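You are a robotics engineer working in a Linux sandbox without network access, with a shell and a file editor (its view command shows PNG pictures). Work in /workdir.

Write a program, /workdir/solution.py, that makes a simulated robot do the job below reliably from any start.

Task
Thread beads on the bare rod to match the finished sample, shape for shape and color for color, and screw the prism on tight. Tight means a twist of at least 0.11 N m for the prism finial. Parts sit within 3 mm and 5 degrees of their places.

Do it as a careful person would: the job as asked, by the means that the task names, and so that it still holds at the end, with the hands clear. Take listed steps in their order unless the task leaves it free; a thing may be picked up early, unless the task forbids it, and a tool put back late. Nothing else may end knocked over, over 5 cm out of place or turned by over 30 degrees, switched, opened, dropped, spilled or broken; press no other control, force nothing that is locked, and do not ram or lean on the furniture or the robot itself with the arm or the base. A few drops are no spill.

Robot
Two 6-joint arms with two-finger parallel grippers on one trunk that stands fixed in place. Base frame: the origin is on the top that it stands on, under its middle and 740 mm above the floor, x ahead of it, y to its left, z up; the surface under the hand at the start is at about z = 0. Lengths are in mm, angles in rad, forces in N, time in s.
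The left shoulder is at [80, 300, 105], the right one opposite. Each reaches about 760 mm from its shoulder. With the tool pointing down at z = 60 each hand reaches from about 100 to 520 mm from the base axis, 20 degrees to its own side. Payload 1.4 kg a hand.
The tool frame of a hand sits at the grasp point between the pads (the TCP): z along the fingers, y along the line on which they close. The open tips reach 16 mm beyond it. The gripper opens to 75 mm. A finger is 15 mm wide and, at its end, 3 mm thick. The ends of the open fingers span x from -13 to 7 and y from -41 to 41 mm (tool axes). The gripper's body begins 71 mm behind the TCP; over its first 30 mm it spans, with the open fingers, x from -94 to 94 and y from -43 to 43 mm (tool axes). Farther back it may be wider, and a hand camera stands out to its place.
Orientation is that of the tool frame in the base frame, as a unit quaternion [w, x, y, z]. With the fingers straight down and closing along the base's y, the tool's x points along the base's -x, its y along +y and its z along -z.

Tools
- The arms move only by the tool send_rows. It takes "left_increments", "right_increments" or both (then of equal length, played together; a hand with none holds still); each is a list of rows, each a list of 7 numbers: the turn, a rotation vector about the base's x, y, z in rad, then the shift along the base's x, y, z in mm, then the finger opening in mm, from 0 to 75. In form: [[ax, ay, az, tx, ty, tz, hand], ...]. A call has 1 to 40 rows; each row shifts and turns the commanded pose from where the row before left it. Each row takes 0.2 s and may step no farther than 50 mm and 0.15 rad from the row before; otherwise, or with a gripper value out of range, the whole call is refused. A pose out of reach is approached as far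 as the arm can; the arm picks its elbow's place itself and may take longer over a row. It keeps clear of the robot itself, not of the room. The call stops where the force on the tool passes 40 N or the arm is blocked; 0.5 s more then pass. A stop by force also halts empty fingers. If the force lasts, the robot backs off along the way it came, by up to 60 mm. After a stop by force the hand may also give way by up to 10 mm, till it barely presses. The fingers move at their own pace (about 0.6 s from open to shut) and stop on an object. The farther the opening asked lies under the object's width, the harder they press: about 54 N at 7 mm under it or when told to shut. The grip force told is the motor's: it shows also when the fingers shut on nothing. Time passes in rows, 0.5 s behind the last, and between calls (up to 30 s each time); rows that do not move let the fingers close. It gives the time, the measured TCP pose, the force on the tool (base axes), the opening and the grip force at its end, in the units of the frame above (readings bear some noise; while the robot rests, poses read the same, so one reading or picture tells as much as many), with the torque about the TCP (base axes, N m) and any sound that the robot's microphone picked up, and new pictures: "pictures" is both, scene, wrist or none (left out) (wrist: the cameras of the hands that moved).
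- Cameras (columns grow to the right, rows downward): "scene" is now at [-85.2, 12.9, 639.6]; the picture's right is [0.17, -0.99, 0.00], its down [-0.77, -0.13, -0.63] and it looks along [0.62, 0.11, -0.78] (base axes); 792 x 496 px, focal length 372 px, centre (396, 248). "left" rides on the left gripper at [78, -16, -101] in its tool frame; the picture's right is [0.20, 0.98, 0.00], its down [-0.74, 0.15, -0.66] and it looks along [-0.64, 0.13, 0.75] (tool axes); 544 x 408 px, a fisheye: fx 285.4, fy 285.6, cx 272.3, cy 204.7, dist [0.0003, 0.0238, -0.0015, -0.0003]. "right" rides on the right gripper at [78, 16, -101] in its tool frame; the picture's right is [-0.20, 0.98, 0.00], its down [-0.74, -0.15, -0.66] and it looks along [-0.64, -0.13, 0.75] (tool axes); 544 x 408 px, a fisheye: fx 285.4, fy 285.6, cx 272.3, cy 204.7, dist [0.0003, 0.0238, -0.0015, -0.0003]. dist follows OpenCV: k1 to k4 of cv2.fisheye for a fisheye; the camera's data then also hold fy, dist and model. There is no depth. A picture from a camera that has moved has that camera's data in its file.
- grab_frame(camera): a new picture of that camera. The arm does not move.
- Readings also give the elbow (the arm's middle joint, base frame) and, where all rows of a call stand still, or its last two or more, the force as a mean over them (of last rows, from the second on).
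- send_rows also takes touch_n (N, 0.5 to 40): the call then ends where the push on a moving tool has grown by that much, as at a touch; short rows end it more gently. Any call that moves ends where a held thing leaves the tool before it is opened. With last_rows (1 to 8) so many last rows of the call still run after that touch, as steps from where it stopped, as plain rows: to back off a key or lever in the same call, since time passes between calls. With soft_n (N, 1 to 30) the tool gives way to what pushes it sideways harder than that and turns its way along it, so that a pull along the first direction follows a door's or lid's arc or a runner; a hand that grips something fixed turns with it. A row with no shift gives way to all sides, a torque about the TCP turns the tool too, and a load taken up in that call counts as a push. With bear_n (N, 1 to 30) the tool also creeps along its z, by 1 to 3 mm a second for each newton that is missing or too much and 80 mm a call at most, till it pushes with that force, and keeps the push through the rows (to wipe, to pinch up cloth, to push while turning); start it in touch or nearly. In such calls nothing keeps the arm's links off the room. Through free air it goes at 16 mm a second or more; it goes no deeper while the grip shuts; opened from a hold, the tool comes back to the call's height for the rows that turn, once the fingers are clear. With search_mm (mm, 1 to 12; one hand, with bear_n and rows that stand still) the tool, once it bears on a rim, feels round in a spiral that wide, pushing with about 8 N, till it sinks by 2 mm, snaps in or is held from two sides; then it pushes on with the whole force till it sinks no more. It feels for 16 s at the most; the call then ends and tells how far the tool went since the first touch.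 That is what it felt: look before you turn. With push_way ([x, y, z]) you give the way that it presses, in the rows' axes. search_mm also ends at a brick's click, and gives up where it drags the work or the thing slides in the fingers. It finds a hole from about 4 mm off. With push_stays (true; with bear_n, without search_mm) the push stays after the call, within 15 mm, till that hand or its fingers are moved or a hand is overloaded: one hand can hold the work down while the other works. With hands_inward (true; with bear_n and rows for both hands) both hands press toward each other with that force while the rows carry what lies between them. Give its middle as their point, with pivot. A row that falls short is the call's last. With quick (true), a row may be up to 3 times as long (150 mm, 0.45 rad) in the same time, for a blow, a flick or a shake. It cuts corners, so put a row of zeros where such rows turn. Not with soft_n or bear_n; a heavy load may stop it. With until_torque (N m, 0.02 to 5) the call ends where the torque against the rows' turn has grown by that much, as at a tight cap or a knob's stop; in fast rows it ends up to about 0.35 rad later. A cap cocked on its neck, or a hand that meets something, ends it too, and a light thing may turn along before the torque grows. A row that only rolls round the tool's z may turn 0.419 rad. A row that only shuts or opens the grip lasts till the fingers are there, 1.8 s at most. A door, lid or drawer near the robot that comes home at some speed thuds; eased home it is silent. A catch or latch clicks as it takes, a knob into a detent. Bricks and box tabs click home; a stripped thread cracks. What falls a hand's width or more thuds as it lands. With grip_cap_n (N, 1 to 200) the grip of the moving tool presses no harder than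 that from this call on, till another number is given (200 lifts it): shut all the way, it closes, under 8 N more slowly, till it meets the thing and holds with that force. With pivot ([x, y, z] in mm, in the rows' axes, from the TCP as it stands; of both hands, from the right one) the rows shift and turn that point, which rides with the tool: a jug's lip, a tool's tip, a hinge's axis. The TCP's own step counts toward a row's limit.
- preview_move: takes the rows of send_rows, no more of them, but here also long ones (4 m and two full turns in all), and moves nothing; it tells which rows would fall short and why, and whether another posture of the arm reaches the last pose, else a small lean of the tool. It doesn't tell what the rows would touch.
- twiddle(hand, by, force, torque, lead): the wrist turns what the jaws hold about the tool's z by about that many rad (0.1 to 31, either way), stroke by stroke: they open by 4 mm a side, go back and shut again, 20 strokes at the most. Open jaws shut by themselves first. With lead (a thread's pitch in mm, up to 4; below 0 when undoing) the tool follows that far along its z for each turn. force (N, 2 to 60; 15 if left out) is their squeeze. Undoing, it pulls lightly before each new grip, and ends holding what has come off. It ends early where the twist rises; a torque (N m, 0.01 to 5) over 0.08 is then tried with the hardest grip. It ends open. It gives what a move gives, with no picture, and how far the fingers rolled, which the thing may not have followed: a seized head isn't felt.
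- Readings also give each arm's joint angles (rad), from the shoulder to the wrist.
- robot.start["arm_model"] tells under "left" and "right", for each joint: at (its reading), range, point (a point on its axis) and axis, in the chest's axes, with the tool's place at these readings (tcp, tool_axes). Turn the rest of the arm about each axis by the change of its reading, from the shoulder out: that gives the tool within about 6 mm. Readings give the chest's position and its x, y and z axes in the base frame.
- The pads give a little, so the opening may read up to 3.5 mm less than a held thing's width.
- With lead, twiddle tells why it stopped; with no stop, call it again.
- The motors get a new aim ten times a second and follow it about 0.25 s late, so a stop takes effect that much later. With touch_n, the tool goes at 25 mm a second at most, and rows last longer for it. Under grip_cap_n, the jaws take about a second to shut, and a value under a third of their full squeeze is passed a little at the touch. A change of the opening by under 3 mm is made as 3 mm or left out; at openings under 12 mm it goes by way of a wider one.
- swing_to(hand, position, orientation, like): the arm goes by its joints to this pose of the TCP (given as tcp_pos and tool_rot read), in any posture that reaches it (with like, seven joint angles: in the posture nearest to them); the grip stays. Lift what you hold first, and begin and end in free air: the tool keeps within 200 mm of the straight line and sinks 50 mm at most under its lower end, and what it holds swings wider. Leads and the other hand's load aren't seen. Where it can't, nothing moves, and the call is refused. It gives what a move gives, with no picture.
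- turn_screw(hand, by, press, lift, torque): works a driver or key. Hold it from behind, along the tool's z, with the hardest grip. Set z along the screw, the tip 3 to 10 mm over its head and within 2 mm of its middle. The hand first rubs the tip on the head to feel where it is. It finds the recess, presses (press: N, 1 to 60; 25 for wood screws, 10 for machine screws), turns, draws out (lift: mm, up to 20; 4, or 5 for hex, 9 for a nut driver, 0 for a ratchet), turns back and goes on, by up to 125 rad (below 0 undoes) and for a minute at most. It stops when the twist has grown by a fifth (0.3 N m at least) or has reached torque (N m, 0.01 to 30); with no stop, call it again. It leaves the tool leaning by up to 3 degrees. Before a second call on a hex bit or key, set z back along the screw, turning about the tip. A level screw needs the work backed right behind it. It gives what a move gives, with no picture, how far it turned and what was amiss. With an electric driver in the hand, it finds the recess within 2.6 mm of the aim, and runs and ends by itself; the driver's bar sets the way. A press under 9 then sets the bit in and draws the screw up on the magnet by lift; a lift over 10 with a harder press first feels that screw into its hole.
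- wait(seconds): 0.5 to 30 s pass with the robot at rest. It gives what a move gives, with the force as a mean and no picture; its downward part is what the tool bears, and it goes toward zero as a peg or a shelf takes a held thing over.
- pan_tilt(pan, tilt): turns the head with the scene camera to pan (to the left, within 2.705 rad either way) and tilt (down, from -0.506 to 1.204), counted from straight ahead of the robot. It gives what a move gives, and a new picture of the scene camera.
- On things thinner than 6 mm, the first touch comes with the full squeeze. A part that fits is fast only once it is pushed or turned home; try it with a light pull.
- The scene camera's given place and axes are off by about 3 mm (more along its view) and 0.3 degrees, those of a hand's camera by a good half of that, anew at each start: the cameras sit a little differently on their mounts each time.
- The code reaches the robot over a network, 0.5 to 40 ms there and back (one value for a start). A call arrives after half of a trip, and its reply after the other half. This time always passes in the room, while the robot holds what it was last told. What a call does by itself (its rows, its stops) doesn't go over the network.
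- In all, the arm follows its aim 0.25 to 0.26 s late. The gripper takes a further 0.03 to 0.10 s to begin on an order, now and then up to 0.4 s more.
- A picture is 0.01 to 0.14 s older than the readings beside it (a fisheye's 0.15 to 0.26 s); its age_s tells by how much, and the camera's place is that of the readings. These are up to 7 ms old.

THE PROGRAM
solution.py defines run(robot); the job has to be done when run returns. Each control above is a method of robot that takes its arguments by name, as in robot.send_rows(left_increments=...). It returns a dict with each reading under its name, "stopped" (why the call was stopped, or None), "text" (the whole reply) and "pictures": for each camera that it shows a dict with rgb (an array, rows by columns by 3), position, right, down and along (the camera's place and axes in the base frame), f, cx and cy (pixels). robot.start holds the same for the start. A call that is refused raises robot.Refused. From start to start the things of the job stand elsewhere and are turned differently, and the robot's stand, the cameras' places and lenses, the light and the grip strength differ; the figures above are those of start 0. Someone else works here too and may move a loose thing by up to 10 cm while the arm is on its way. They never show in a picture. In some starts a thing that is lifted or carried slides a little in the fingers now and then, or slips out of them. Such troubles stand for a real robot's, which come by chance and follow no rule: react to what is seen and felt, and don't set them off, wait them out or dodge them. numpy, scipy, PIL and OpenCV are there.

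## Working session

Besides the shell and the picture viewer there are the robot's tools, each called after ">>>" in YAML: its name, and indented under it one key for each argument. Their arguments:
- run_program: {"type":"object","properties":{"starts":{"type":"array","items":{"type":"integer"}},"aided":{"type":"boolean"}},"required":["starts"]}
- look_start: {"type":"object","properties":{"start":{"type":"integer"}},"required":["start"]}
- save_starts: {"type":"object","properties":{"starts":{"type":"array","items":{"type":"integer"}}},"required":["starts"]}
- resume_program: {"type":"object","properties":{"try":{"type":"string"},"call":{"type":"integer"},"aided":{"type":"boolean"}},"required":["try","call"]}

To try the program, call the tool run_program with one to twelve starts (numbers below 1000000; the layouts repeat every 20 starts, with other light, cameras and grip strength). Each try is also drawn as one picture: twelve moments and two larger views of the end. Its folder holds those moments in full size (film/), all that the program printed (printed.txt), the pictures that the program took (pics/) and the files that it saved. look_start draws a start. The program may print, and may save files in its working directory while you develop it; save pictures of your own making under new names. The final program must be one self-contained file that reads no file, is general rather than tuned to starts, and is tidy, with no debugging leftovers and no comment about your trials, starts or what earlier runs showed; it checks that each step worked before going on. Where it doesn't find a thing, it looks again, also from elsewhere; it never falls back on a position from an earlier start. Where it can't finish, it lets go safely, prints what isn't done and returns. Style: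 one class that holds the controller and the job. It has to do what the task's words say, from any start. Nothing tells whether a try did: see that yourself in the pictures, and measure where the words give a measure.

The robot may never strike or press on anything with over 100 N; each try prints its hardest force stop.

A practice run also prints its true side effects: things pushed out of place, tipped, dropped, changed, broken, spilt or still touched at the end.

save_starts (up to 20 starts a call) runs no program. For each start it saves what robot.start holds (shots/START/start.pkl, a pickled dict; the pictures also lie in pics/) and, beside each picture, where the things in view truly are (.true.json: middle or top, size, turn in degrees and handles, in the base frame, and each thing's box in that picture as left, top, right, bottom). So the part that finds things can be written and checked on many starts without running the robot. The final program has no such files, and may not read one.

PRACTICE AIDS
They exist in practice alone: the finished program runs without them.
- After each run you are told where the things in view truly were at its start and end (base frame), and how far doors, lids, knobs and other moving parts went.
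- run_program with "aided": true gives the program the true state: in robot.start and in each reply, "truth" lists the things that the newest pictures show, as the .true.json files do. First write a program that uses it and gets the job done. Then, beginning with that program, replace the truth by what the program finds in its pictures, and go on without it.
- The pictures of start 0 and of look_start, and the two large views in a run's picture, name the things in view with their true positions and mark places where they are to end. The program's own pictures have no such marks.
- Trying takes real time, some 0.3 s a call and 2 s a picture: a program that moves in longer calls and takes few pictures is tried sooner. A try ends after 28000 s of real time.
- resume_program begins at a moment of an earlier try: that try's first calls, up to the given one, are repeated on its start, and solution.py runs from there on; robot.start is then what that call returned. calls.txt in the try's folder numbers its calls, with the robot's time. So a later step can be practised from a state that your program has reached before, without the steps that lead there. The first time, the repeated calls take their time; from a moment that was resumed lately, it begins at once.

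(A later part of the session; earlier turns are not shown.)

```bash
cd /workdir && cat src/f_job.py
```

```text
# ---------------------------------------------------------------- the job

HEAD_POLE = [block((0, 0), 25, 60), block((0, 0), 90, 46), block((-35, 0), 250, 35), block((-130, 0), 560, 45)]
PAD = np.array([0.0, 0.0, 7.0])
TIP_CORNERS = np.array([[7, 0, 16], [-2, 0, 16]])
LIFT, HOVER, CLEAR = 60, 10, 28
TIGHT = 0.18


def make_thing(kind, colour, p, R=np.eye(3)):
    return SimpleNamespace(kind=kind, colour=colour, shape=None, p=p, R=R, sights={}, fits={}, holes={}, scores={}, faith=0)


def length_of(thing):
    return 2 * PRISM_HALF if thing.kind == "prism" else SHAPES[thing.shape].height


def extent(thing, way):
    vertices = GLASS if thing.kind == "prism" else SHAPES[thing.shape].vertices
    return np.ptp(way @ thing.R @ vertices.T, axis=-1)


def lying(thing):
    return abs(thing.R[2, 2]) < 0.95


def hole_of(bead):
    """The way that a bead's hole runs by all its sightings, and how sure that is."""
    evidence = sum(bead.holes.values(), 0.25 * (HOLE_POSES[:, 2, 2] > 0.99))
    return HOLE_POSES[np.argmax(evidence), :, 2], evidence.max()


def name_of(thing):
    return "the prism" if thing.colour == "brass" else f"the {thing.shape} {thing.colour} bead"


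def make_load(thing, p, R):
    """A thing as it sits in a tool that takes it at this pose."""
    axes = R.T @ thing.R
    if thing.kind == "bead" and lying(thing) and axes[0, 2] > 0:
        axes = axes * [1, -1, -1]
    return SimpleNamespace(thing=thing, p=(thing.p - p) @ R, R=axes, rest_axes=axes, lean=np.arctan2(-R[2, 0], -R[2, 2]),
                           size=PRISM_HALF if thing.kind == "prism" else 17, relayed=False)


def raised(p, R, height):
    """The tool pose on the way up from this one, which runs between straight up and straight back."""
    return p + np.asarray(height)[..., None] * unit(UP - R[..., 2]), R


def pose_on_rod(load, heading, tip, gap):
    """The tool pose that holds the load upright, its lower end this far over the rod's tip; high up it draws back."""
    axis = load.R[:, 2]
    R = attitude(heading, np.arctan2(-axis[0], -axis[2]))
    R = turn(np.cross(R @ axis, UP)) @ R
    back = np.maximum(gap - HOVER, 0)[..., None] * 1.5 * yawed(heading)[..., 0]
    return tip + np.multiply.outer(gap + length_of(load.thing) / 2, UP) - back - R @ load.p, R


class BeadThreader:
    def __init__(self, robot):
        self.robot = robot
        self.arms = [make_arm(robot.start, side) for side in ("left", "right")]
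        self.head = SimpleNamespace(side="scene", errors=np.zeros(6))
        self.random = np.random.default_rng(0)
        self.reply = self.rod = self.sample = None
        self.loose, self.former, self.clutter, self.pattern, self.stack = [], [], [], [], []
        self.occupied = np.zeros(CELLS.shape[:2], bool)
        self.prism_on = self.tight = False
        self.read(robot.start)

    # ------------------------------------------------------------ moving

    def read(self, reply):
        self.reply = reply
        for arm in self.arms:
            q = read_joints(arm, reply)
            arm.play = np.clip(arm.play - (q[0] - arm.q[0]), -BACKLASH, BACKLASH)
            arm.q, arm.width = q, reply[arm.side + "_gripper_width"]
            arm.p, arm.R = true_pose(arm, q, arm.play)

    def other(self, arm):
        return self.arms[arm is self.arms[0]]

    def send(self, arm, postures, **options):
        """Sends a row for each posture and tells whether all of them ran."""
        points, _, axes = chain(arm, np.reshape(postures, (-1, 6)))
        for first in range(0, len(axes), 40):
            rows = []
            for p, R in zip(points[first:first + 40, 6], axes[first:first + 40]):
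                rows.append(np.r_[turn_vector(R @ arm.aim[1].T), p - arm.aim[0], arm.opening].tolist())
                arm.aim = p, R
            self.read(self.robot.send_rows(**{arm.side + "_increments": rows}, **options))
            cut_short = self.reply["stopped"] or "out of reach" in self.reply["text"]
            if cut_short:
                arm.aim = tool_reading(self.reply, arm.side)
            if arm.load is not None and (arm.width < 0.4 * width_of(arm.load.thing) or "left the tool" in self.reply["text"]):
                lost, arm.load = arm.load.thing, None
                raise RuntimeError(f"{name_of(lost)} left the fingers")
            if cut_short:
                return False
        return True

    def trim(self, arm, shift_gain, turn_gain=0.0):
        """Makes the next rows take up a share of what the soft joints trail their command by."""
        (p, R), (at, axes) = arm.aim, tool_reading(self.reply, arm.side)
        arm.aim = p + shift_gain * np.clip(at - p, -12, 12), turn(turn_gain * np.clip(turn_vector(axes @ R.T), -0.04, 0.04)) @ R

    def follow(self, arm, postures, pace, **options):
        """Runs through closely spaced postures at up to pace mm a row, easing in and out."""
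        points, _, R = chain(arm, postures)
        turned = np.maximum(norm(turn_vector(R[1:] @ inverse(R[:-1]))), np.abs(np.diff(postures, axis=0)).max(1))
        along = np.r_[0, np.cumsum(np.maximum(norm(np.diff(points[:, 6], axis=0)), 300 * turned) + 1e-6)]
        count = int(np.ceil(along[-1] / pace)) + 3
        steps = np.minimum(np.minimum(np.arange(count) + 1, count - np.arange(count)), 4)
        return self.send(arm, interpolate(np.cumsum(steps) / steps.sum() * along[-1], along, postures), **options)

    def glide(self, arm, p, R, pace=20):
        share = np.linspace(0, 1, 12)[:, None]
        postures = solve(arm, arm.p + share * (p - arm.p), turn(share * turn_vector(R @ arm.R.T)) @ arm.R)
        return self.follow(arm, np.clip(postures, arm.low - 0.03, arm.high + 0.03), pace)

    def settle(self, arm, p, R, tolerance, tries=5):
        for _ in range(tries):
            if norm((p - arm.p) * [1, 1, 0.6]) < tolerance:
                break
            self.trim(arm, 0.8, 0.3)
            self.send(arm, solve(arm, p, R))
        return norm(p - arm.p)

    def travel(self, arm, goal):
        for _ in range(4):
            if norm((goal - arm.q) * JOINT_LEVERS) < 25:
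                return
            path = find_path(arm, goal, self.room(arm), self.random)
            if path is None:
                break
            self.trim(arm, 0.4, 0.4)
            self.follow(arm, np.vstack([joint_line(a, b) for a, b in zip(path, path[1:])]), 40)
        raise RuntimeError(f"the {arm.side} arm found no free way")

    def park(self, *arms):
        for arm in arms:
            self.travel(arm, arm.parked)

    def grip(self, arm, opening, force=200):
        arm.opening = float(opening)
        self.read(self.robot.send_rows(**{arm.side + "_increments": [[0] * 6 + [arm.opening]]}, grip_cap_n=force))

    # ------------------------------------------------------------ the room as it is known

    def stack_top(self):
        return SEAT + sum(length_of(bead) for bead in self.stack)

    def rod_tip(self):
        return self.rod.p * LEVEL + ROD_TOP * UP

    def room(self, mover=None, without=None, parked=False):
        blocks = HEAD_POLE + self.clutter
        for thing in self.loose:
            if thing is not without:
                half = (PRISM_HALF - PRISM_RADIUS, 0) if thing.kind == "prism" else (0, 0)
                blocks.append(block(thing.p, thing.p[2] + rest_height(thing), 17, bearing(thing.R[:, 2]), half))
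        for stand in filter(None, (self.rod, self.sample)):
            blocks.append(block(stand.p, FOOT_TOP, 0, bearing(stand.R[:, 0]), (FOOT_HALF, FOOT_HALF)))
            if stand is not without:
                top = SAMPLE_TOP if stand is self.sample or self.prism_on else self.stack_top()
                blocks += [block(stand.p, top, 17), block(stand.p, ROD_TOP, 3)]
        balls = [arm_balls(arm, arm.parked if parked else arm.q, arm.width) for arm in self.arms if arm is not mover]
        return SimpleNamespace(blocks=blocks, balls=np.vstack(balls))

    def floor_at(self, p):
        on_foot = any(np.abs((p - stand.p) @ stand.R)[:2].max() < FOOT_HALF for stand in (self.rod, self.sample))
        return FOOT_TOP if on_foot else 0

    def retire(self, thing):
        """Keeps the sightings of a thing that leaves its place, for they still tell about the cameras."""
        if len(thing.sights) > 1:
            self.former.append(SimpleNamespace(p=thing.p, sights=thing.sights))
        thing.sights = {}

    def forget(self, thing):
        self.retire(thing)
        self.loose = [other for other in self.loose if other is not thing]

    # ------------------------------------------------------------ seeing

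    def look(self, *cameras):
        self.read(self.robot.wait(seconds=0.5))
        views = []
        for camera in cameras:
            view = make_view(self.robot.grab_frame(camera=camera.side)["pictures"][camera.side])
            scene = camera is self.head
            view.camera, view.key = camera, "scene" if scene else (camera.side, self.reply["t"])
            view.state = np.r_[view.p, turn_vector(view.R)] if scene else np.r_[camera.q, camera.play]
            self.place_view(view)
            views.append(view)
        return views

    def place_view(self, view):
        view.p, view.R = camera_pose(view.camera, view.state)
        view.jaws = [(arm.p + sign * (arm.width / 2 + 1) * arm.R[:, 1], arm.R * [1, sign, 1])
                     for arm in self.arms for sign in (1, -1)]

    def adjust(self, view):
        calibrate(self.arms + [self.head], [self.rod, self.sample] + self.loose + self.former)
        self.read(self.reply)
        self.place_view(view)

    def in_sight(self, view, p, thing=None):
        return (in_frame(view, p, 18 * view.f[0] / norm(p - view.p)) and not behind_fingers(view, p[None])[0]
                and not hidden(view.p, p, self.room(without=thing)))

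    def note(self, view, thing, seen, offset=0 * UP, blur=1.0):
        doubt = blur * np.hypot(0.35 / view.f[0], 0.4 / norm(seen - view.p))
        thing.sights[view.key, round(offset[2])] = SimpleNamespace(
            side=view.camera.side, state=view.state, way=unit(seen - view.p) @ view.R, offset=offset, doubt=doubt)

    def follow_up(self, view, thing, seen):
        """Takes a thing that shows clearly beside its known place as moved."""
        if norm(np.cross(unit(seen - view.p), thing.p - view.p)) > 4 or not thing.sights:
            self.retire(thing)
            thing.p, thing.fits, thing.holes = landing(view, seen - view.p, thing.p[2]), {}, {}

    def fit_loose(self, view, thing, reach):
        """How each shape that the thing may have fits near its known place, and the best of these fits."""
        if thing.kind == "prism":
            found = fit_prism(view, thing.p + NUT_MIDDLE * thing.R[:, 2], reach)
            return {"prism": found}, found
        base, axes = thing.p * LEVEL + self.floor_at(thing.p) * UP, [hole_of(thing)[0]]
        if thing.colour not in HUES and fit_loose_bead(view, thing.colour, base, "flat", axes, reach).match < 0.9:
            axes += list(yawed(np.arange(0, 180, 15) * DEG)[:, 0])
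        fits = {shape: fit_loose_bead(view, thing.colour, base, shape, axes, reach) for shape in shapes_of(thing.colour)}
        return fits, max(fits.values(), key=lambda found: found.score)

    def sight_loose(self, view, thing, reach, needed, trusted=True):
        """Seeks a bead or the prism near its known place and notes where, in what shape and how turned it shows."""
        fits, found = self.fit_loose(view, thing, reach)
        if found.match < needed * (0.55 if thing.kind == "prism" else 1):
            return False
        if trusted:
            self.follow_up(view, thing, found.p)
        if thing.kind == "bead" and thing.colour in HUES:
            thing.holes[view.key] = hole_depths(view, found.p, 22 if found is fits["cube"] else 27)
            if abs(hole_of(thing)[0] @ fits["round"].R[:, 2]) < 0.99:
                thing.fits = {}
                fits, found = self.fit_loose(view, thing, reach)
        thing.fits[view.key] = (view.f[0] / norm(thing.p - view.p) * found.match) ** 3, fits
        weights, all_fits = zip(*thing.fits.values())
        thing.scores = {shape: np.average([f[shape].score for f in all_fits], weights=weights) for shape in fits}
        thing.shape = max(fits, key=thing.scores.get)
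        thing.R = all_fits[np.argmax(weights)][thing.shape].R
        thing.p = thing.p * LEVEL + (self.floor_at(thing.p) + extent(thing, UP) / 2) * UP
        self.note(view, thing, found.p, blur=4 if lying(thing) else 0.9 / found.match)
        return True

    def sight_stand(self, view, stand, reach, trusted=True):
        """Notes where a stand's foot and its bare tip show; tells whether its foot did."""
        foot = fit([view], [(FOOT_FACE, "white")], stand.p, stand.R, [3, 3, 3, 0, 0, 0.1], reach)
        seen = self.in_sight(view, stand.p, stand) and foot.match > 0.5
        if seen:
            if trusted:
                self.follow_up(view, stand, foot.p)
                stand.R = foot.R
            self.note(view, stand, foot.p)
        bare = stand is self.rod and self.stack_top() < ROD_TOP - 30
        if bare and view.camera is not self.head and self.in_sight(view, self.rod_tip(), stand):
            tip = fit([view], [rod_part(25)], self.rod_tip(), stand.R, [3, 3, 3, 0, 0, 0], reach)
            if tip.match > 0.55:
                self.note(view, stand, tip.p, self.rod_tip() - stand.p, 1.5)
        return seen

    def candidates(self, view):
        """Things that may show in a picture and are not yet known."""
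        spots = []
        for colour, way, width in colour_blobs(view, self.loose):
            p = landing(view, way, 13 + self.floor_at(landing(view, way, 13 + FOOT_TOP)))
            if 11 < width * norm(p - view.p) < (28 if colour == "brass" else 42):
                spots.append((colour, p))
        for colour, p in spots + list(disc_spots(view)):
            known = any(norm(p - thing.p) < (18 if thing.kind == "bead" else 30)
                        for thing in [self.rod, self.sample] + self.loose)
            steep = unit(view.p - p)[2] > 0.45
            if steep and not known and (WORK_LOW < p[:2]).all() and (p[:2] < WORK_HIGH).all() and self.in_sight(view, p):
                yield make_thing("prism", colour, p - NUT_MIDDLE * UP) if colour == "brass" else make_thing("bead", colour, p)

    def survey(self, view):
        """Brings what is known of the room, the arms and the cameras up to date with a picture."""
        self.clutter = []
        for stand in (self.rod, self.sample):
            self.sight_stand(view, stand, 6)
        for thing in self.loose:
            if self.in_sight(view, thing.p, thing) and (view.camera is self.head or norm(thing.p - view.p) < 520):
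                seen = self.sight_loose(view, thing, 7, 0.55)
                thing.faith = min(thing.faith + (1 if seen else -1), 2)
                if thing.faith < 0:
                    self.forget(thing)
        self.adjust(view)
        for thing in self.candidates(view):
            if self.sight_loose(view, thing, 8, 0.82):
                self.loose.append(thing)
                self.occupied &= norm(CELLS - thing.p) > 45
        if view.camera is self.head:
            mark_clutter(view, self.room(), self.occupied)
        self.clutter = clutter_blocks(self.occupied)

    def find_stands(self, view):
        """Finds the sample and the rod where they are not yet known, or no longer stand."""
        feet = find_feet(view)
        if self.sample is None or self.rod is None:
            self.sample = next((make_thing("stand", None, f.p, f.R) for f in feet if f.beaded and not f.bare), self.sample)
            self.rod = next((make_thing("stand", None, f.p, f.R) for f in feet if f.bare), self.rod)
        else:
            feet = [foot for foot in feet if foot.match > 0.65]
            apart = np.array([[norm(foot.p - stand.p) for foot in feet] for stand in (self.rod, self.sample)])
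            for i, j in zip(*linear_sum_assignment(np.minimum(apart, 150))):
                if apart[i, j] < 150:
                    stand = (self.rod, self.sample)[i]
                    self.follow_up(view, stand, feet[j].p)
                    stand.R = feet[j].R
        return self.sample is not None and self.rod is not None

    def overview(self):
        """Surveys the whole table from the head, with the arms out of the way."""
        self.park(*self.arms)
        for pan in (0, 0.4, -0.4):
            if norm(np.subtract(self.reply["head pan, tilt"], [pan, 0.98])) > 0.02:
                self.read(self.robot.pan_tilt(pan=pan, tilt=0.98))
            view, = self.look(self.head)
            if self.find_stands(view):
                self.survey(view)
                return view
        raise RuntimeError("the rod or the sample is nowhere to be seen")

    def vantages(self, arm, target, distances, elevations, margin, subject=None, roll=0.0):
        """Free postures from which the hand's camera has a point in clear sight, and the camera's place in each."""
        uniform, count = self.random.uniform, 1200
        heading, down = bearing(target - arm.base) + uniform(-1.5, 1.5, count), uniform(*elevations, count) * DEG
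        way = attitude(heading, np.pi / 2 - down)[..., 2]
        eyes = target - uniform(*distances, (count, 1)) * way
        R = turn(way * uniform(-roll, roll, (count, 1))) @ attitude(heading, uniform(58, 75, count) * DEG - down)
        q = solve(arm, eyes - R @ arm.eye, R)
        reached = slack(arm, q) > 0.05
        q, eyes = q[reached], eyes[reached]
        good = (clearance(arm, q, self.room(arm), 75) > margin) & ~hidden(eyes, target, self.room(arm, subject))
        return q[good], eyes[good]

    def look_from(self, arm, q):
        arm.opening = 75.0
        self.travel(arm, q)
        return self.look(arm)[0]

    def learn_arm(self, arm):
        """Learns an arm's errors by looking at the beads and the rod from postures that differ widely."""
        visited, aligned = [], 0
        for _ in range(14):
            beads = np.array([thing.p for thing in self.loose if thing.colour in HUES])
            if aligned < 5:
                target = beads[self.random.choice(len(beads), 4 if aligned else 30)].mean(0)
                q, _ = self.vantages(arm, target, (230, 420), (35, 80), 35 if aligned > 1 else 60, roll=0.2 * aligned)
            else:
                q, _ = self.vantages(arm, self.rod_tip(), (170, 300), (15, 45), 25, self.rod)
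            if not len(q):
                continue
            eyes, axes = eye_pose(arm, q)
            local = unit(beads - eyes[:, None]) @ axes
            shown = ((local[..., 2] > 0.72) & (-0.5 < local[..., 1]) & (local[..., 1] < -0.1)).sum(1)
            novelty = np.min([norm(q - earlier) for earlier in visited], axis=0) if visited else 0
            visited.append(q[np.argmax(np.minimum(shown, 5) + 0.1 * shown + aligned * novelty)])
            view = self.look_from(arm, visited[-1])
            if aligned < 5:
                if not align(view, self.loose):
                    continue
                for thing in self.loose:
                    if thing.kind == "bead" and self.in_sight(view, thing.p, thing):
                        self.sight_loose(view, thing, 12, 0.6, trusted=False)
                self.adjust(view)
            self.survey(view)
            if aligned in (3, 5):
                self.survey(*self.look(self.head))
            aligned += 1
            if aligned == 8:
                break
        if aligned < 3:
            raise RuntimeError(f"the {arm.side} hand's camera did not recognise the beads")

    def side_views(self, arm, stand):
        """Pictures of a stand's column from the side, at three heights."""
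        views = []
        for height in (60, 140, 220):
            target = stand.p * LEVEL + height * UP
            q, eyes = self.vantages(arm, target, (170, 380), (0, 25), 25, stand)
            if len(q):
                views.append(self.look_from(arm, q[np.argmin(norm(eyes - target) + 1.5 * (eyes - target)[:, 2])]))
                self.survey(views[-1])
        return views

    def study(self):
        """Finds the things, calibrates the arms and reads the sample."""
        for arm in self.arms:
            self.glide(arm, *true_pose(arm, arm.parked * [0, 1, 1, 1, 1, 1]), 30)
        self.overview()
        if sum(thing.colour in HUES for thing in self.loose) < 3:
            raise RuntimeError("the beads are nowhere to be seen")
        views = []
        for arm in self.arms:
            self.learn_arm(arm)
            views += self.side_views(arm, self.sample)
            self.overview()
        if not views:
            raise RuntimeError("no hand can look at the sample")
        self.pattern = read_stack(views, self.sample.p)
        print("The sample, from the bottom:", ", ".join(map(name_of, self.pattern)))
```

```bash
cd /workdir && cat src/g_handling.py
```

```text
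    # ------------------------------------------------------------ choosing and planning

    def wanted(self):
        """The loose thing that goes on the rod next, or None if none is known."""
        slots = self.pattern[len(self.stack):]
        if not slots:
            prisms = [thing for thing in self.loose if thing.kind == "prism"]
            return max(prisms, key=lambda thing: thing.faith + thing.scores["prism"], default=None)
        slots = [slot for slot in slots if slot.colour == slots[0].colour]
        beads = [thing for thing in self.loose if thing.colour == slots[0].colour]
        misfit = np.full((len(slots), len(beads) + len(slots)), 0.1)
        for i, slot in enumerate(slots):
            for k, bead in enumerate(beads):
                common = max(slot.scores[shape] + bead.scores[shape] for shape in bead.scores)
                misfit[i, k] = slot.scores[slot.shape] + bead.scores[bead.shape] - common - 0.01 * bead.faith
        choice = linear_sum_assignment(misfit)[1][0]
        return beads[choice] if choice < len(beads) else None

    def seek(self):
        """The thing that goes on next; the hands' cameras comb the table if the head does not see it."""
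        spots = [self.rod.p + [110, 0, -18], self.sample.p + [90, 0, -18]]
        spots += [np.array([x, y, 13.0]) for x in (330, 540, 120) for y in (120, -120, 370, -370)]
        for spot in spots:
            for arm in sorted(self.arms, key=lambda arm: norm(arm.base - spot)):
                if self.wanted() is not None:
                    return self.wanted()
                self.park(self.other(arm))
                q, eyes = self.vantages(arm, spot, (220, 420), (35, 85), 30)
                if len(q):
                    self.survey(self.look_from(arm, q[np.argmax(unit(eyes - spot)[:, 2])]))
        return self.wanted()

    def rod_heading(self, arm, load):
        """The best heading at which this arm can put its load on the rod, and its merit (-inf if there is none)."""
        headings = bearing(self.rod.p - arm.base) + np.arange(-70, 71, 5) * DEG
        gaps = np.array([[-10 if load.thing.kind == "prism" else -50], [HOVER], [CLEAR]])
        q = solve(arm, *pose_on_rod(load, headings, self.rod_tip(), gaps))
        free, gap = slack(arm, q).min(0), clearance(arm, q, self.room(arm, self.rod, parked=True), 50).min(0)
        across = np.abs(np.sin(headings - bearing(self.rod.p - self.other(arm).base)))
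        merit = np.where((free > 0.01) & (gap > 12), 10 * np.minimum(free, 0.2) + np.minimum(gap, 40) / 20 + across
                         - 0.7 * np.abs(q[1, :, 4]), -np.inf)
        return headings[np.argmax(merit)], merit.max()

    def over_table(self, arm, p, R, room, opening):
        """For tool poses at the table: the postures above them, and a merit that is -inf where the way down is barred."""
        q = solve(arm, *raised(p, R, [[0], [LIFT / 2], [LIFT]]))
        free, gap = slack(arm, q).min(0), np.full(len(p), -1.0)
        gap[free > 0.01] = clearance(arm, q[:, free > 0.01], room, opening, tips_down=True).min(0)
        return q[2], np.where(gap > 0, 10 * np.minimum(free, 0.15) + 1.5 * np.sqrt(np.clip(gap, 0, 18))
                              - 0.7 * np.abs(q[0, :, 4]) - 0.3 * np.abs(q[0, :, 5]), -np.inf)

    def grasps(self, arm, thing, room):
        """The ways in which an arm can take a thing, best first."""
        if lying(thing):
            heading, lean = combinations(bearing(thing.R[:, 2]) + [0, np.pi], np.arange(-30, 46, 7.5) * DEG)
        else:
            sides = SHAPES[thing.shape].sides
            heading, lean = combinations(bearing(thing.R[:, 0]) + (np.arange(sides) + 0.5) * 2 * np.pi / sides,
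                                         np.array([-30, -15, 0, 15, 30, 34, 38, 42, 45, 47]) * DEG)
        R = attitude(heading, lean)
        p = thing.p - R @ PAD
        p[:, 2] = np.maximum(p[:, 2], thing.p[2] - rest_height(thing) + 1.5 - (R @ TIP_CORNERS.T)[:, 2].min(1))
        opening = width_of(thing) + 17
        above, merit = self.over_table(arm, p, R, room, opening)
        merit = merit + 2 * np.exp(-norm((above - arm.q) * JOINT_LEVERS) / 40) - lying(thing) * lean
        return [SimpleNamespace(arm=arm, p=p[i], R=R[i], lean=lean[i], above=above[i], merit=merit[i], opening=opening,
                                load=make_load(thing, p[i], R[i])) for i in np.argsort(-merit) if merit[i] > -np.inf]

    def direct_grasp(self, thing, known_as):
        """The best grasp with which a thing can go straight to the rod."""
        best = None
        for arm in self.arms:
            at_rod = {}
            for grasp in self.grasps(arm, thing, self.room(arm, known_as, parked=True)):
                key = tuple(np.round(grasp.load.R[:, 2], 2))
                if key not in at_rod:
                    at_rod[key] = self.rod_heading(arm, grasp.load)[1]
                grasp.merit += at_rod[key]
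                if grasp.merit > (-np.inf if best is None else best.merit):
                    best = grasp
        return best

    def handy_place(self, arm, load, lean):
        """A free place to put a load down, if possible one from which it can go straight to the rod."""
        room = self.room(arm, load.thing, parked=True)
        spots = self.random.uniform([130, -330, 0], [480, 330, 0], (4000, 3))
        space = np.minimum(block_gaps(spots, room.blocks), 70)
        spots, space = spots[space > 40][:500] + rest_height(load.thing) * UP, space[space > 40][:500]
        R = attitude(bearing(spots - arm.base) + self.random.uniform(-2, 2, len(spots)), lean)
        p = spots - R @ load.p
        above, merit = self.over_table(arm, p, R, room, width_of(load.thing) + 17)
        merit, places = merit + space / 15, []
        for i in self.random.permutation(np.argsort(-merit)[:min(120, np.isfinite(merit).sum())])[:40]:
            moved = SimpleNamespace(**{**vars(load.thing), "p": spots[i], "R": R[i] @ load.rest_axes})
            then = self.direct_grasp(moved, load.thing)
            places.append(SimpleNamespace(p=p[i], R=R[i], above=above[i], thing=moved, useful=then is not None,
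                                          merit=merit[i] + (then.merit if then else -10)))
            if sum(place.useful for place in places) == 8:
                break
        return max(places, key=lambda place: place.merit, default=None)

    def plan_grasp(self, thing):
        best = self.direct_grasp(thing, thing)
        if best is not None and best.merit > 6.5:
            return best
        for arm in self.arms:
            for grasp in self.grasps(arm, thing, self.room(arm, thing, parked=True))[:1]:
                place = self.handy_place(arm, grasp.load, grasp.lean)
                grasp.merit -= 0 if place and place.useful else 20
                if place and (best is None or grasp.merit > best.merit):
                    best, grasp.load.relayed = grasp, True
        if best is None:
            raise RuntimeError(f"no hand can get at {name_of(thing)}")
        return best

    # ------------------------------------------------------------ handling

    def approach(self):
        """Brings a hand over the next thing and makes sure of it from close by; gives the grasp."""
        for _ in range(8):
            thing = self.seek()
            if thing is None:
                break
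            grasp = self.plan_grasp(thing)
            arm = grasp.arm
            self.park(self.other(arm))
            view = self.look_from(arm, grasp.above)
            self.survey(view)
            if view.key not in thing.fits and not self.sight_loose(view, thing, 14, 0.5):
                self.forget(thing)
                self.overview()
            elif self.wanted() is thing:
                grasp = self.plan_grasp(thing)
                if grasp.arm is arm and norm((grasp.above - arm.q) * JOINT_LEVERS) < 90:
                    return grasp
        raise RuntimeError("the next piece was not found")

    def take(self, grasp):
        arm, thing = grasp.arm, grasp.load.thing
        arm.opening = float(grasp.opening)
        self.travel(arm, grasp.above)
        for height, tolerance in ((32, 2), (6, 1.5), (0, 0.9)):
            self.glide(arm, *raised(grasp.p, grasp.R, height), 10)
            if self.settle(arm, *raised(grasp.p, grasp.R, height), tolerance, 3) > 5:
                self.glide(arm, *raised(grasp.p, grasp.R, LIFT))
                raise RuntimeError(f"the fingers did not get down round {name_of(thing)}")
        self.grip(arm, 0, 40)
        if -7 < arm.width - width_of(thing) < 5:
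            self.forget(thing)
            arm.load = grasp.load
            arm.load.p = (thing.p - arm.p) @ arm.R * [1, 0, 1]
        else:
            self.grip(arm, grasp.opening)
        self.glide(arm, *raised(grasp.p, grasp.R, LIFT))
        if arm.load is None:
            raise RuntimeError(f"the fingers did not close on {name_of(thing)}")

    def put_down(self, arm):
        load, arm.load = arm.load, None
        place = self.handy_place(arm, load, load.lean)
        arm.load = load
        if place is None:
            raise RuntimeError(f"there is no free place for {name_of(load.thing)}")
        self.travel(arm, place.above)
        self.glide(arm, place.p + 10 * UP, place.R)
        self.settle(arm, place.p + 10 * UP, place.R, 2, 3)
        self.glide(arm, place.p - 2 * UP, place.R, 3)
        arm.load = None
        self.grip(arm, width_of(load.thing) + 17)
        self.loose.append(place.thing)
        place.thing.fits, place.thing.faith = {}, 0
        self.glide(arm, *raised(place.p, place.R, LIFT))

    def watch_from_side(self, holder):
        """Brings the other hand's camera to where it sees the rod's tip across the holder's line of sight."""
        arm, tip = self.other(holder), self.rod_tip()
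        q, eyes = self.vantages(arm, tip, (170, 400), (2, 18), 25, self.rod)
        if not len(q):
            raise RuntimeError("no place to watch the rod from")
        along = unit((eyes - tip) * LEVEL) @ unit((eye_pose(holder, holder.q)[0] - tip) * LEVEL)
        arm.opening = 75.0
        self.travel(arm, q[np.argmin(norm(eyes - tip) + 300 * (along - 0.15) ** 2)])

    def measure_rod(self, views, tip):
        """Finds the rod's tip in both hands' pictures, and shifts the views to agree on it."""
        free = ROD_TOP - self.stack_top() - 1
        parts = [rod_part(min(free, length)) for length in (12, 45)]
        rod = fit(views, parts, tip, np.eye(3), [4, 4, 3, 0.004, 0.004, 0], 7)
        for view in views:
            single = fit([view], parts, rod.p, rod.R, [1, 1, 2, 0, 0, 0], 2)
            if single.match < 0.3:
                raise RuntimeError("the rod is not where it stood")
            view.shift = rod.p - single.p
            view.p = view.p + view.shift
        return rod.p

    def measure_load(self, arm, views, reach):
        """Finds how the load sits in the fingers, and gives the middle of its lower end."""
        load, thing = arm.load, arm.load.thing
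        parts = [(NUT, "brass")] if thing.kind == "prism" else [(SHAPES[thing.shape].vertices, thing.colour if thing.colour in HUES else None)]
        found = fit(views, parts, arm.p + arm.R @ load.p, arm.R @ load.R, [3, 3, 3, 0.015, 0.015, 0.05], reach)
        if found.match < 0.25:
            raise RuntimeError(f"{name_of(thing)} does not show in the fingers")
        load.p, load.R = (found.p - arm.p) @ arm.R, arm.R.T @ found.R
        return found.p - found.R[:, 2] * length_of(thing) / 2

    def enter(self, arm, heading, tip, depth):
        """Lowers the load in small steps, steering it sideways; tells whether it went this deep over the tip."""
        p, R = pose_on_rod(arm.load, heading, tip, 0)
        self.glide(arm, p + 2.5 * UP, R, 3)
        self.settle(arm, p + 2.5 * UP, R, 0.6, 6)
        for sunk in np.arange(0, depth + 9, 2):
            self.trim(arm, 0.8 * LEVEL)
            self.send(arm, solve(arm, p - np.outer([sunk - 1, sunk], UP), R))
            if p[2] - arm.p[2] > depth:
                return norm((p - arm.p) * LEVEL) < 4
            if sunk - (p[2] - arm.p[2]) > 8:
                break
        return False

    def thread(self, arm):
        """Steers the load over the rod's tip by both hands' cameras, lowers it and lets go."""
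        load, cameras, tip = arm.load, (arm, self.other(arm)), self.rod_tip()
        prism = load.thing.kind == "prism"
        heading = self.rod_heading(arm, load)[0]
        self.travel(arm, solve(arm, *pose_on_rod(load, heading, tip, CLEAR)))
        self.settle(arm, *pose_on_rod(load, heading, tip, CLEAR), 3)
        self.glide(arm, *pose_on_rod(load, heading, tip, HOVER), 5)
        try:
            self.watch_from_side(arm)
            for _ in range(8):
                views = self.look(*cameras)
                tip = self.measure_rod(views, tip)
                self.measure_load(arm, views, 8)
                if self.enter(arm, heading, tip, 3.5 if prism else 7):
                    after = self.look(*cameras)
                    for view, earlier in zip(after, views):
                        view.p = view.p + earlier.shift
                    end = self.measure_load(arm, after, 5) - tip
                    if norm(end[:2]) < 3.5 and end[2] < (-2.5 if prism else -4.5):
                        break
                self.glide(arm, *pose_on_rod(load, heading, tip, HOVER), 5)
            else:
                raise RuntimeError(f"{name_of(load.thing)} would not go on the rod")
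            if not prism:
                self.glide(arm, *pose_on_rod(load, heading, tip, max(-50, self.stack_top() + 2 - ROD_TOP)), 6)
            arm.load = None
            self.grip(arm, width_of(load.thing) + 22)
            self.prism_on = prism
            self.stack += [load.thing] * (not prism)
        finally:
            self.glide(arm, *pose_on_rod(load, heading, tip, CLEAR), 15)

    def mount_next(self):
        """Puts the next bead, or after the last one the prism, on the rod."""
        for _ in range(10):
            try:
                grasp = self.approach()
                self.take(grasp)
                if grasp.load.relayed:
                    self.put_down(grasp.arm)
                else:
                    self.thread(grasp.arm)
                    self.overview()
                    return
            except RuntimeError as trouble:
                print(f"Trying again: {trouble}.")
                for arm in self.arms:
                    if arm.load is not None:
                        self.overview()
                        self.put_down(arm)
            self.overview()
        raise RuntimeError("the next piece could not be put on")

    def run(self):
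        self.study()
        while not self.prism_on:
            self.mount_next()
```

```bash
cd /workdir && for f in dev/mk.sh dev/z_dev.py dev/hooks_base.py dev/hooks.py dev/ed.py dev/lg.py dev/load.py dev/fake.py dev/drops.py dev/mont.py tmp/v2.py tmp/plan.py; do echo "#### $f"; cat $f; done; ls runs | tail -30; ls shots | head -30
```

```text
#### dev/mk.sh
#!/bin/sh
# mk.sh dev | final
cd /workdir; cat src/[a-y]_*.py > solution.py
[ "$1" = final ] || cat dev/z_dev.py >> solution.py
python3 -m py_compile solution.py
#### dev/z_dev.py


import pickle, time, os, traceback, copy
np.set_printoptions(precision=1, suppress=True, linewidth=170)
_OUT = open('out.txt', 'a')
def P(*a): print(*a, file=_OUT, flush=True)
class _Robot:
    def __init__(s, r): s.r, s.start, s.Refused, s.n, s.log, s.T = r, r.start, r.Refused, 0, [], {}; s.keep(r.start)
    def keep(s, o):
        seen = {}
        for t in o.get('truth') or []: seen.setdefault(t['name'], []).append(t)
        s.T.update(seen)
    def __getattr__(s, name):
        def call(**k):
            o = getattr(s.r, name)(**k); s.n += 1; s.keep(o)
            s.pics = {**s.__dict__.get('pics', {}), **(o.get('pictures') or {})}
            s.log.append((name, k, {a: (b if a != 'pictures' else list(b)) for a, b in o.items()}))
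            ex = [l for l in o['text'].split('\n') if not l.startswith(('right_', 'left_', 'chest', 'head', 't:', 'left joints', 'right joints', 'taken', 'picture', 'waited'))]
            if ex and name != 'grab_frame': P(f'  [{s.n}] TEXT', ex)
            return o
        return call
def _state(j): return {k: v for k, v in j.__dict__.items() if k not in ('robot', 'reply')}
def _wrap(name, before=None, after=None):
    f = getattr(BeadThreader, name, None)
    if f is None: return
    def g(j, *a, **k):
        if before: before(j, *a, **k)
        try: r = f(j, *a, **k)
        except RuntimeError as e:
            if not getattr(e, 'told', 0): e.told = 1; P(f'  [{j.robot.n}] !! {name}: {e}')
            raise
        if after: after(j, r, *a, **k)
        return r
    setattr(BeadThreader, name, g)
def _dump(j, tag, **extra):
    os.makedirs('st', exist_ok=True); pickle.dump(dict(state=_state(j), truth=j.robot.T, reply={k: v for k, v in j.reply.items() if k != 'pictures'}, **extra), open(f'st/{j.robot.n:04d}_{tag}.pkl', 'wb'))
def _looked(j, views, *c):
    _dump(j, 'look', views=[{k: v for k, v in vars(w).items() if k != 'image'} for w in views], png=[cv2.imencode('.png', j.robot.pics[w.camera.side]['rgb'])[1] for w in views])
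_wrap('look', after=_looked)
def _surveyed(j, r, view):
    res = []
    for t in [j.rod, j.sample] + j.loose:
        for (k, dz), s in t.sights.items():
            if k == view.key: res.append(norm(unit(t.p + s.offset - view.p) @ view.R - s.way) * view.f[0])
    P(f'[{j.robot.n}] t={j.reply["t"]:.0f} survey {view.camera.side} eye {view.p.round()} n={len(res)} res {np.sort(res)[::-1][:3]} med {np.median(res) if res else 0:.2f} loose {len(j.loose)} former {len(j.former)}')
_wrap('survey', after=_surveyed)
def _studied(j, r):
    P('pattern', [(b.colour, b.shape, round(float(np.diff(sorted(list(b.scores.values()) + [0])[-2:])[0]), 2)) for b in j.pattern])
    P('loose', [(t.colour, t.shape, t.p.round().tolist()[:2], t.faith) for t in j.loose]); _dump(j, 'mark')
_wrap('study', after=_studied)
exec(open('/workdir/dev/hooks.py').read())
def run(robot):
    r = _Robot(robot); t0 = time.time()
    try: main(r)
    except Exception: P(traceback.format_exc()); print(traceback.format_exc()[-600:])
    finally:
        pickle.dump(r.log, open('log.pkl', 'wb')); P('calls', r.n, 'real', round(time.time() - t0), 'cpu', round(time.process_time()))
#### dev/hooks_base.py
def _n(j): return f'[{j.robot.n}]'
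_wrap('approach', after=lambda j, g: P(_n(j), 'APPROACH', name_of(g.load.thing), g.load.thing.p, g.arm.side, 'lean', round(g.lean / DEG), 'merit', round(g.merit, 1), 'relay' * g.load.relayed))
_wrap('settle', after=lambda j, r, arm, p, *a: P(_n(j), '  settle', arm.p - p))
_wrap('take', after=lambda j, r, g: P(_n(j), 'TAKEN width', g.arm.width, g.arm.load.p))
_wrap('put_down', after=lambda j, r, a: P(_n(j), 'PUT', j.loose[-1].p))
_wrap('measure_rod', after=lambda j, r, views, tip: P(_n(j), '  rod', r, r - tip, [v.shift for v in views]))
_wrap('measure_load', after=lambda j, r, arm, *a: P(_n(j), '  load', arm.load.p, (arm.R @ arm.load.R[:, 2]) / DEG * LEVEL, 'end', r))
_wrap('enter', after=lambda j, r, arm, h, tip, d: P(_n(j), 'ENTER', r, arm.p - pose_on_rod(arm.load, h, tip, 0)[0], 'h', round(h / DEG)))
for _f in ('thread', 'mount_next', 'travel', 'send', 'plan_grasp', 'overview', 'watch_from_side'): _wrap(_f)
_wrap('mount_next', after=lambda j, r: (P(_n(j), 'MOUNTED', len(j.stack)), _dump(j, 'mark')))
#### dev/hooks.py
exec(open('/workdir/dev/hooks_base.py').read())
def main(r):
    j = BeadThreader(r); j.study(); rng = np.random.default_rng(int(abs(r.start['left_tcp_pos'][0] * 100)))
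    NM = {'black': 'onyx', 'white': 'moonstone', 'violet': 'amethyst', 'blue': 'lapis', 'amber': 'amber', 'green': 'jade', 'pink': 'rose quartz'}
    for thing in list(j.loose):
        try:
            if not any(thing is t for t in j.loose): continue
            name = 'prism finial' if thing.kind == 'prism' else f'{thing.shape} {NM[thing.colour]} bead'
            others = [t.p for t in j.loose if t is not thing and t.colour == 'white']
            g = j.plan_grasp(thing); arm = g.arm; j.park(j.other(arm)); j.sight_loose(j.look_from(arm, g.above), thing, 14, .5); g = j.plan_grasp(thing); arm = g.arm; j.park(j.other(arm))
            j.take(g)
            room = j.room(arm)
            for _ in range(300):
                p = rng.uniform([150, -250, 50], [450, 300, 150]); R = attitude(bearing(p - arm.base), rng.uniform(-45, 45) * DEG)
                if thing.shape == 'flat' and thing.kind == 'bead': p[2] = 70; R = attitude(bearing(p - arm.base), g.lean - np.pi / 2)
                q = solve(arm, p, R)
                if block_gaps(p * LEVEL, room.blocks) > 55 and slack(arm, q) > .1 and clearance(arm, q, room) > 30: break
            j.travel(arm, q)
            if p[2] == 70: j.glide(arm, p * LEVEL + 19 * UP - R @ arm.load.p, R, 8)
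            arm.load = None; j.grip(arm, 70); j.read(r.wait(seconds=2))
            j.park(*j.arms); j.look(j.head)
            t = min(r.T[name], key=lambda t: norm(np.array(t['centre'][:2]) - p[:2])); c = np.array(t['centre'])
            P(_n(j), 'DROP', name, p, '->', c, 'roll', norm((c - p)[:2]).round(), 'tilt', t.get('tilt'), 'yaw', t['yaw'])
            th = make_thing('bead', thing.colour, c * 1.0); th.faith = 2; th.scores = thing.scores; th.shape = thing.shape
            if thing.kind == 'prism': th.kind = 'prism'; th.R = yawed(t['yaw'] * DEG) @ pitched(np.pi / 2)
            j.loose.append(th); th.dropped = 1
            seen = []
            for k in range(3):
                q, eyes = j.vantages(arm, c, (170, 260), (30, 60), 25, th)
                if not len(q): break
                w = unit((eyes - c) * LEVEL); i = np.argmin(np.max([w @ s for s in seen], axis=0)) if seen else 0
                seen.append(w[i]); j.look_from(arm, q[i])
                t = min(r.T[name], key=lambda t: norm(np.array(t['centre']) - c)); P(_n(j), 'VIEW', t)
        except RuntimeError as e:
            P('FAILED', e)
#### dev/ed.py
def ed(f,*pairs):
    f='/workdir/src/'+[x for x in __import__('os').listdir('/workdir/src') if x.startswith(f)][0] if '/' not in f else f
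    s=open(f).read()
    for a,b in zip(pairs[::2],pairs[1::2]):
        assert s.count(a)==1,(s.count(a),a)
        s=s.replace(a,b)
    open(f,'w').write(s)
#### dev/lg.py
import pickle,sys,numpy as np
np.set_printoptions(precision=1,suppress=True,linewidth=200)
run,a,b=sys.argv[1],int(sys.argv[2]),int(sys.argv[3])
L=pickle.load(open(f'/workdir/runs/{run}/log.pkl','rb'))
for i in range(a-1,b):
    n,k,o=L[i]; h='left' if 'left_increments' in k else 'right' if 'right_increments' in k else None
    if h: r=np.array(k[h+'_increments']); print(i+1,o['t'],h[0],len(r),r[:,3:6].sum(0),r[-1,6],'->',o[h+'_tcp_pos'],'F',o[h+'_force'],'T',o[h+'_wrist_torque'],'w',o[h+'_gripper_width'],o[h+'_grasp_force'],(o['stopped'] or '')[:40])
    else: print(i+1,n,k)
#### dev/load.py
import glob,pickle,json,sys,time,os
_s=''.join(open(_f).read() for _f in sorted(glob.glob('/workdir/src/[a-y]_*.py'))); open('/workdir/tmp/all.py','w').write(_s); exec(compile(_s,'/workdir/tmp/all.py','exec'))
np.set_printoptions(precision=2,suppress=True,linewidth=190)
def readpic(path):
    j=json.load(open(path+'.json')); j['rgb']=cv2.imread(path+'.png')[...,::-1].copy(); return j
def truth_of(s):
    T=[]
    for c in('scene','left','right'):
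        j=json.load(open(f'/workdir/shots/{s}/pics/000_{c}.true.json'))
        for t in (j if isinstance(j,list) else j['things']):
            if not any(t['name']==u['name'] and t['centre']==u['centre'] for u in T): T.append(t)
    return T
def to_bgr(view): return np.clip(view.image@np.linalg.inv(OPPONENT),0,255).astype(np.uint8)[...,::-1].copy()
def crop(view,p,half_mm=28,size=240,draw=(),text='',gain=1):
    c=project(view,p); h=half_mm*view.f[0]/norm(p-view.p); k=size/2/h
    im=cv2.warpAffine(to_bgr(view),np.float32([[k,0,size/2-k*c[0]],[0,k,size/2-k*c[1]]]),(size,size),flags=cv2.INTER_CUBIC)
    im=np.clip(im*float(gain),0,255).astype(np.uint8)
    for i,V in enumerate(draw):
        for u in outline(view,V,40)[1]: cv2.circle(im,tuple(np.round((u-c)*k+size/2).astype(int).tolist()),1,[(0,255,255),(0,0,255),(0,255,0),(255,255,0)][i%4],-1)
    for i,l in enumerate(text.split('\n')): cv2.putText(im,l,(2,12+13*i),0,.4,(255,255,255),1)
    return im
def sheet(ims,cols,path='/workdir/tmp/m.png'):
    ims=list(ims); ims+=[0*ims[0]]*(-len(ims)%cols); cv2.imwrite(path,np.vstack([np.hstack(ims[i:i+cols]) for i in range(0,len(ims),cols)]))
exec(open('/workdir/dev/cal.py').read())
def cal_arm(s,h):
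    a=make_arm(pickle.load(open(f'/workdir/shots/{s}/start.pkl','rb')),h); e=np.array(CAL[s,h]); e[:6]*=a.signs
    e[6:9]-=np.cross([e[9],e[10],0],[0,0,64]); a.errors=e; return a
def old_views(run,s):
    L=pickle.load(open(f'/workdir/runs/{run}/log.pkl','rb')); A={h:cal_arm(s,h) for h in('left','right')}
    files={h:sorted(glob.glob(f'/workdir/runs/{run}/pics/*_{h}.png')) for h in A}; idx={h:0 for h in A}; out={}
    for n,k,o in L:
        if 'left_tcp_pos' in o:
            for a in A.values():
                q=read_joints(a,o); a.play=np.clip(a.play-(q[0]-a.q[0]),-BACKLASH,BACKLASH); a.q=q
        for h in (o.get('pictures') or {}):
            if h in A:
                f=files[h][idx[h]][:-4]; idx[h]+=1
                v=make_view(readpic(f)); v.p,v.R=eye_pose(A[h],A[h].q,A[h].play); v.tools={g:true_pose(A[g],A[g].q,A[g].play) for g in A}; out[os.path.basename(f)]=v
    return out
def plane(v,o,ex,ey,r,k=10,step=5,gain=1):
    x,y=np.meshgrid(np.arange(r[0],r[1],1/k),np.arange(r[2],r[3],1/k))
    im=cv2.remap(to_bgr(v),np.float32(project(v,o+x[...,None]*ex+y[...,None]*ey)),None,cv2.INTER_CUBIC); im=np.clip(im*float(gain),0,255).astype(np.uint8)
    for a in range(r[0],r[1],step):
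        for b in range(r[2],r[3],step): cv2.circle(im,(int((a-r[0])*k),int((b-r[2])*k)),2 if a%(2*step)==0==b%(2*step) else 1,(0,0,255) if a==0 or b==0 else (0,255,0),-1)
    return im
def restore(path):
    d=pickle.load(open(path,'rb')); j=BeadThreader.__new__(BeadThreader); j.__dict__.update(d['state']); j.reply=d['reply']; j.T=d['truth']; views=[]
    for w,png in zip(d.get('views',[]),d.get('png',[])):
        v=make_view(dict(rgb=cv2.imdecode(png,1),position=[0,0,0],right=[1,0,0],down=[0,1,0],along=[0,0,1],f=1,cx=0,cy=0)); vars(v).update(w); views.append(v)
    return j,views
def looks(run): return sorted(glob.glob(f'/workdir/runs/{run}/st/*_look.pkl'))
def at(run,n): return restore([f for f in looks(run) if int(os.path.basename(f)[:4])<=n][-1])
COL={'onyx':'black','moonstone':'white','amethyst':'violet','lapis':'blue','amber':'amber','jade':'green','rose':'pink'}
def draw_room(j,v,im=None):
    im=to_bgr(v) if im is None else im
    for b in j.clutter:
        c=np.array([[1,1,0],[1,-1,0],[-1,-1,0],[-1,1,0]])*[b[3]+b[5],b[4]+b[5],0]@yawed(b[2]).T+[b[0],b[1],0]
        cv2.polylines(im,[project(v,c).round().astype(np.int32)],True,(0,0,255))
    for t in j.loose:
        for V in ([NUT,GLASS] if t.kind=='prism' else [SHAPES[t.shape].vertices]):
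            for u in outline(v,V@t.R.T+t.p,16)[1]: cv2.circle(im,tuple(u.round().astype(int).tolist()),1,(0,255,255),-1)
    return im
#### dev/fake.py
exec(open('/workdir/dev/load.py').read())
class Fake:
    class Refused(Exception): pass
    def __init__(s,n):
        s.start=pickle.load(open(f'/workdir/shots/{n}/start.pkl','rb')); s.o=dict(s.start,stopped=None,text=''); s.A={h:make_arm(s.start,h) for h in('left','right')}; s.n=0
    def send_rows(s,**k):
        s.o=dict(s.o); s.n+=1
        for h,a in s.A.items():
            if h+'_increments' in k:
                p,R=tool_reading(s.o,h)
                for r in k[h+'_increments']:
                    assert norm(np.array(r[:3]))<=.15 and norm(np.array(r[3:6]))<=50,r
                    p=p+r[3:6]; R=turn(r[:3])@R; s.o['t']+=.2
                x,y,z,w=Rotation.from_matrix(R).as_quat(); q=ideal_joints(a,p,R)*a.signs+UPRIGHT_READING
                s.o.update({h+'_tcp_pos':p,h+'_tool_rot':[w,x,y,z],h+'_joint angles':np.insert(q,2,0),h+'_gripper_width':r[6] or 28})
        return s.o
    def wait(s,**k): return s.o
    def pan_tilt(s,**k): return s.o
    def grab_frame(s,camera): return s.start
#### dev/drops.py
def drops():
    D=[]
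    for run,last in(('019_start26',240),('019_start28',400),('019_start35',270)):
        for l in open(f'/workdir/runs/{run}/out.txt'):
            if ' DROP ' in l: D.append(SimpleNamespace(run=run,ns=[int(l[1:l.index(']')])],t=None,last=last))
            if ' VIEW ' in l: D[-1].ns.append(int(l[1:l.index(']')])); D[-1].t=eval(l[l.index('{'):])
    return [d for d in D if d.t and (d.ns[0]<d.last or d.t['tilt'])]
#### dev/mont.py
import sys,cv2,numpy as np,os
# usage: mont.py out cols scale files...
out,cols,sc=sys.argv[1],int(sys.argv[2]),float(sys.argv[3])
ims=[]
for f in sys.argv[4:]:
    crop=None
    if '@' in f: f,c=f.split('@'); crop=[int(v) for v in c.split(',')]
    im=cv2.imread(f)
    if crop: im=im[crop[1]:crop[3],crop[0]:crop[2]]
    im=cv2.resize(im,None,fx=sc,fy=sc,interpolation=cv2.INTER_CUBIC if sc>1 else cv2.INTER_AREA)
    cv2.putText(im,os.path.basename(f)[:-4],(3,14),0,.5,(0,255,255),1); ims.append(im)
H=max(i.shape[0] for i in ims);W=max(i.shape[1] for i in ims)
rows=(len(ims)+cols-1)//cols; M=np.zeros((rows*H,cols*W,3),np.uint8)
for k,im in enumerate(ims): M[k//cols*H:k//cols*H+im.shape[0],k%cols*W:k%cols*W+im.shape[1]]=im
cv2.imwrite(out,M)
#### tmp/v2.py
exec(open('dev/load.py').read()); exec(open('dev/drops.py').read())
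D=drops()+[SimpleNamespace(run='017_start13',ns=[86,102,106,113],t=dict(name='flat onyx',centre=[195,72,17],tilt=90,yaw=-111))]
for d in D:
    if 'prism' in d.t['name']: continue
    th=make_thing('bead',COL[d.t['name'].split()[1]],np.array(d.t['centre'])*LEVEL+[0,0,13]); out=[]
    for n in d.ns:
        j,(v,)=at(d.run,n); m0=j.fit_loose(v,th,8)[1].match
        if j.sight_loose(v,th,8,.5): a,e=hole_of(th); out.append(f"{m0:.2f} {th.shape[:4]} {th.scores[th.shape]:.2f} t{np.arccos(a[2])/DEG:3.0f} h{bearing(a)/DEG:4.0f} e{e:.1f}")
        else: out.append('-')
    print(d.run[-2:],d.ns[0],d.t['name'][:4],'%3d %4d'%(d.t['tilt'],d.t['yaw']),'|',' | '.join(out),round(bearing(th.R[:,2])/DEG))
#### tmp/plan.py
exec(open('dev/fake.py').read())
for s in range(20):
    f=Fake(s); j=BeadThreader(f); t0=time.time(); v,=j.look(j.head); j.find_stands(v); j.survey(v); j.clutter=find_clutter(v,j.room())
    for t in truth_of(s):
        if 'bead' in t['name'] or 'prism' in t['name']:
            c=np.array(t['centre']); j.loose=[x for x in j.loose if norm(x.p-c)>25]
            if 'prism' in t['name']: th=make_thing('prism','brass',c,yawed(t['yaw']*DEG+np.pi)@pitched(np.pi/2))
            else: th=make_thing('bead',COL[t['name'].split()[1]],c,yawed(t['yaw']*DEG)); th.shape=t['name'].split()[0]
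            j.loose.append(th)
    out=[]
    for th in j.loose:
        try:
            g=j.plan_grasp(th); d=j.direct_grasp(th,th) if g.load.relayed else None
            out.append(f"{th.shape[:2] if th.kind=='bead' else 'PR'}:{g.arm.side[0]}{g.lean/DEG:.0f}{'*' if g.load.relayed else ''}/{g.merit:.0f}"+(f"({d.merit:.0f})" if d else ''))
        except RuntimeError as e: out.append('NONE '+name_of(th))
    print(s,round(time.time()-t0),' '.join(out))
004_start13
004_start9
005_start0
006_start0
007_start0
008_start0
009_start0
010_start0
011_start0
012_start0
013_start0
014_start0
014_start13
015_start0
015_start10
015_start11
015_start5
016_start0
016_start13
017_start0
017_start1
017_start13
018_start22
018_start27
018_start29
018_start38
019_start24
019_start26
019_start28
019_start35
0
1
10
11
12
13
14
15
16
17
18
19
2
3
4
5
6
7
8
9
```

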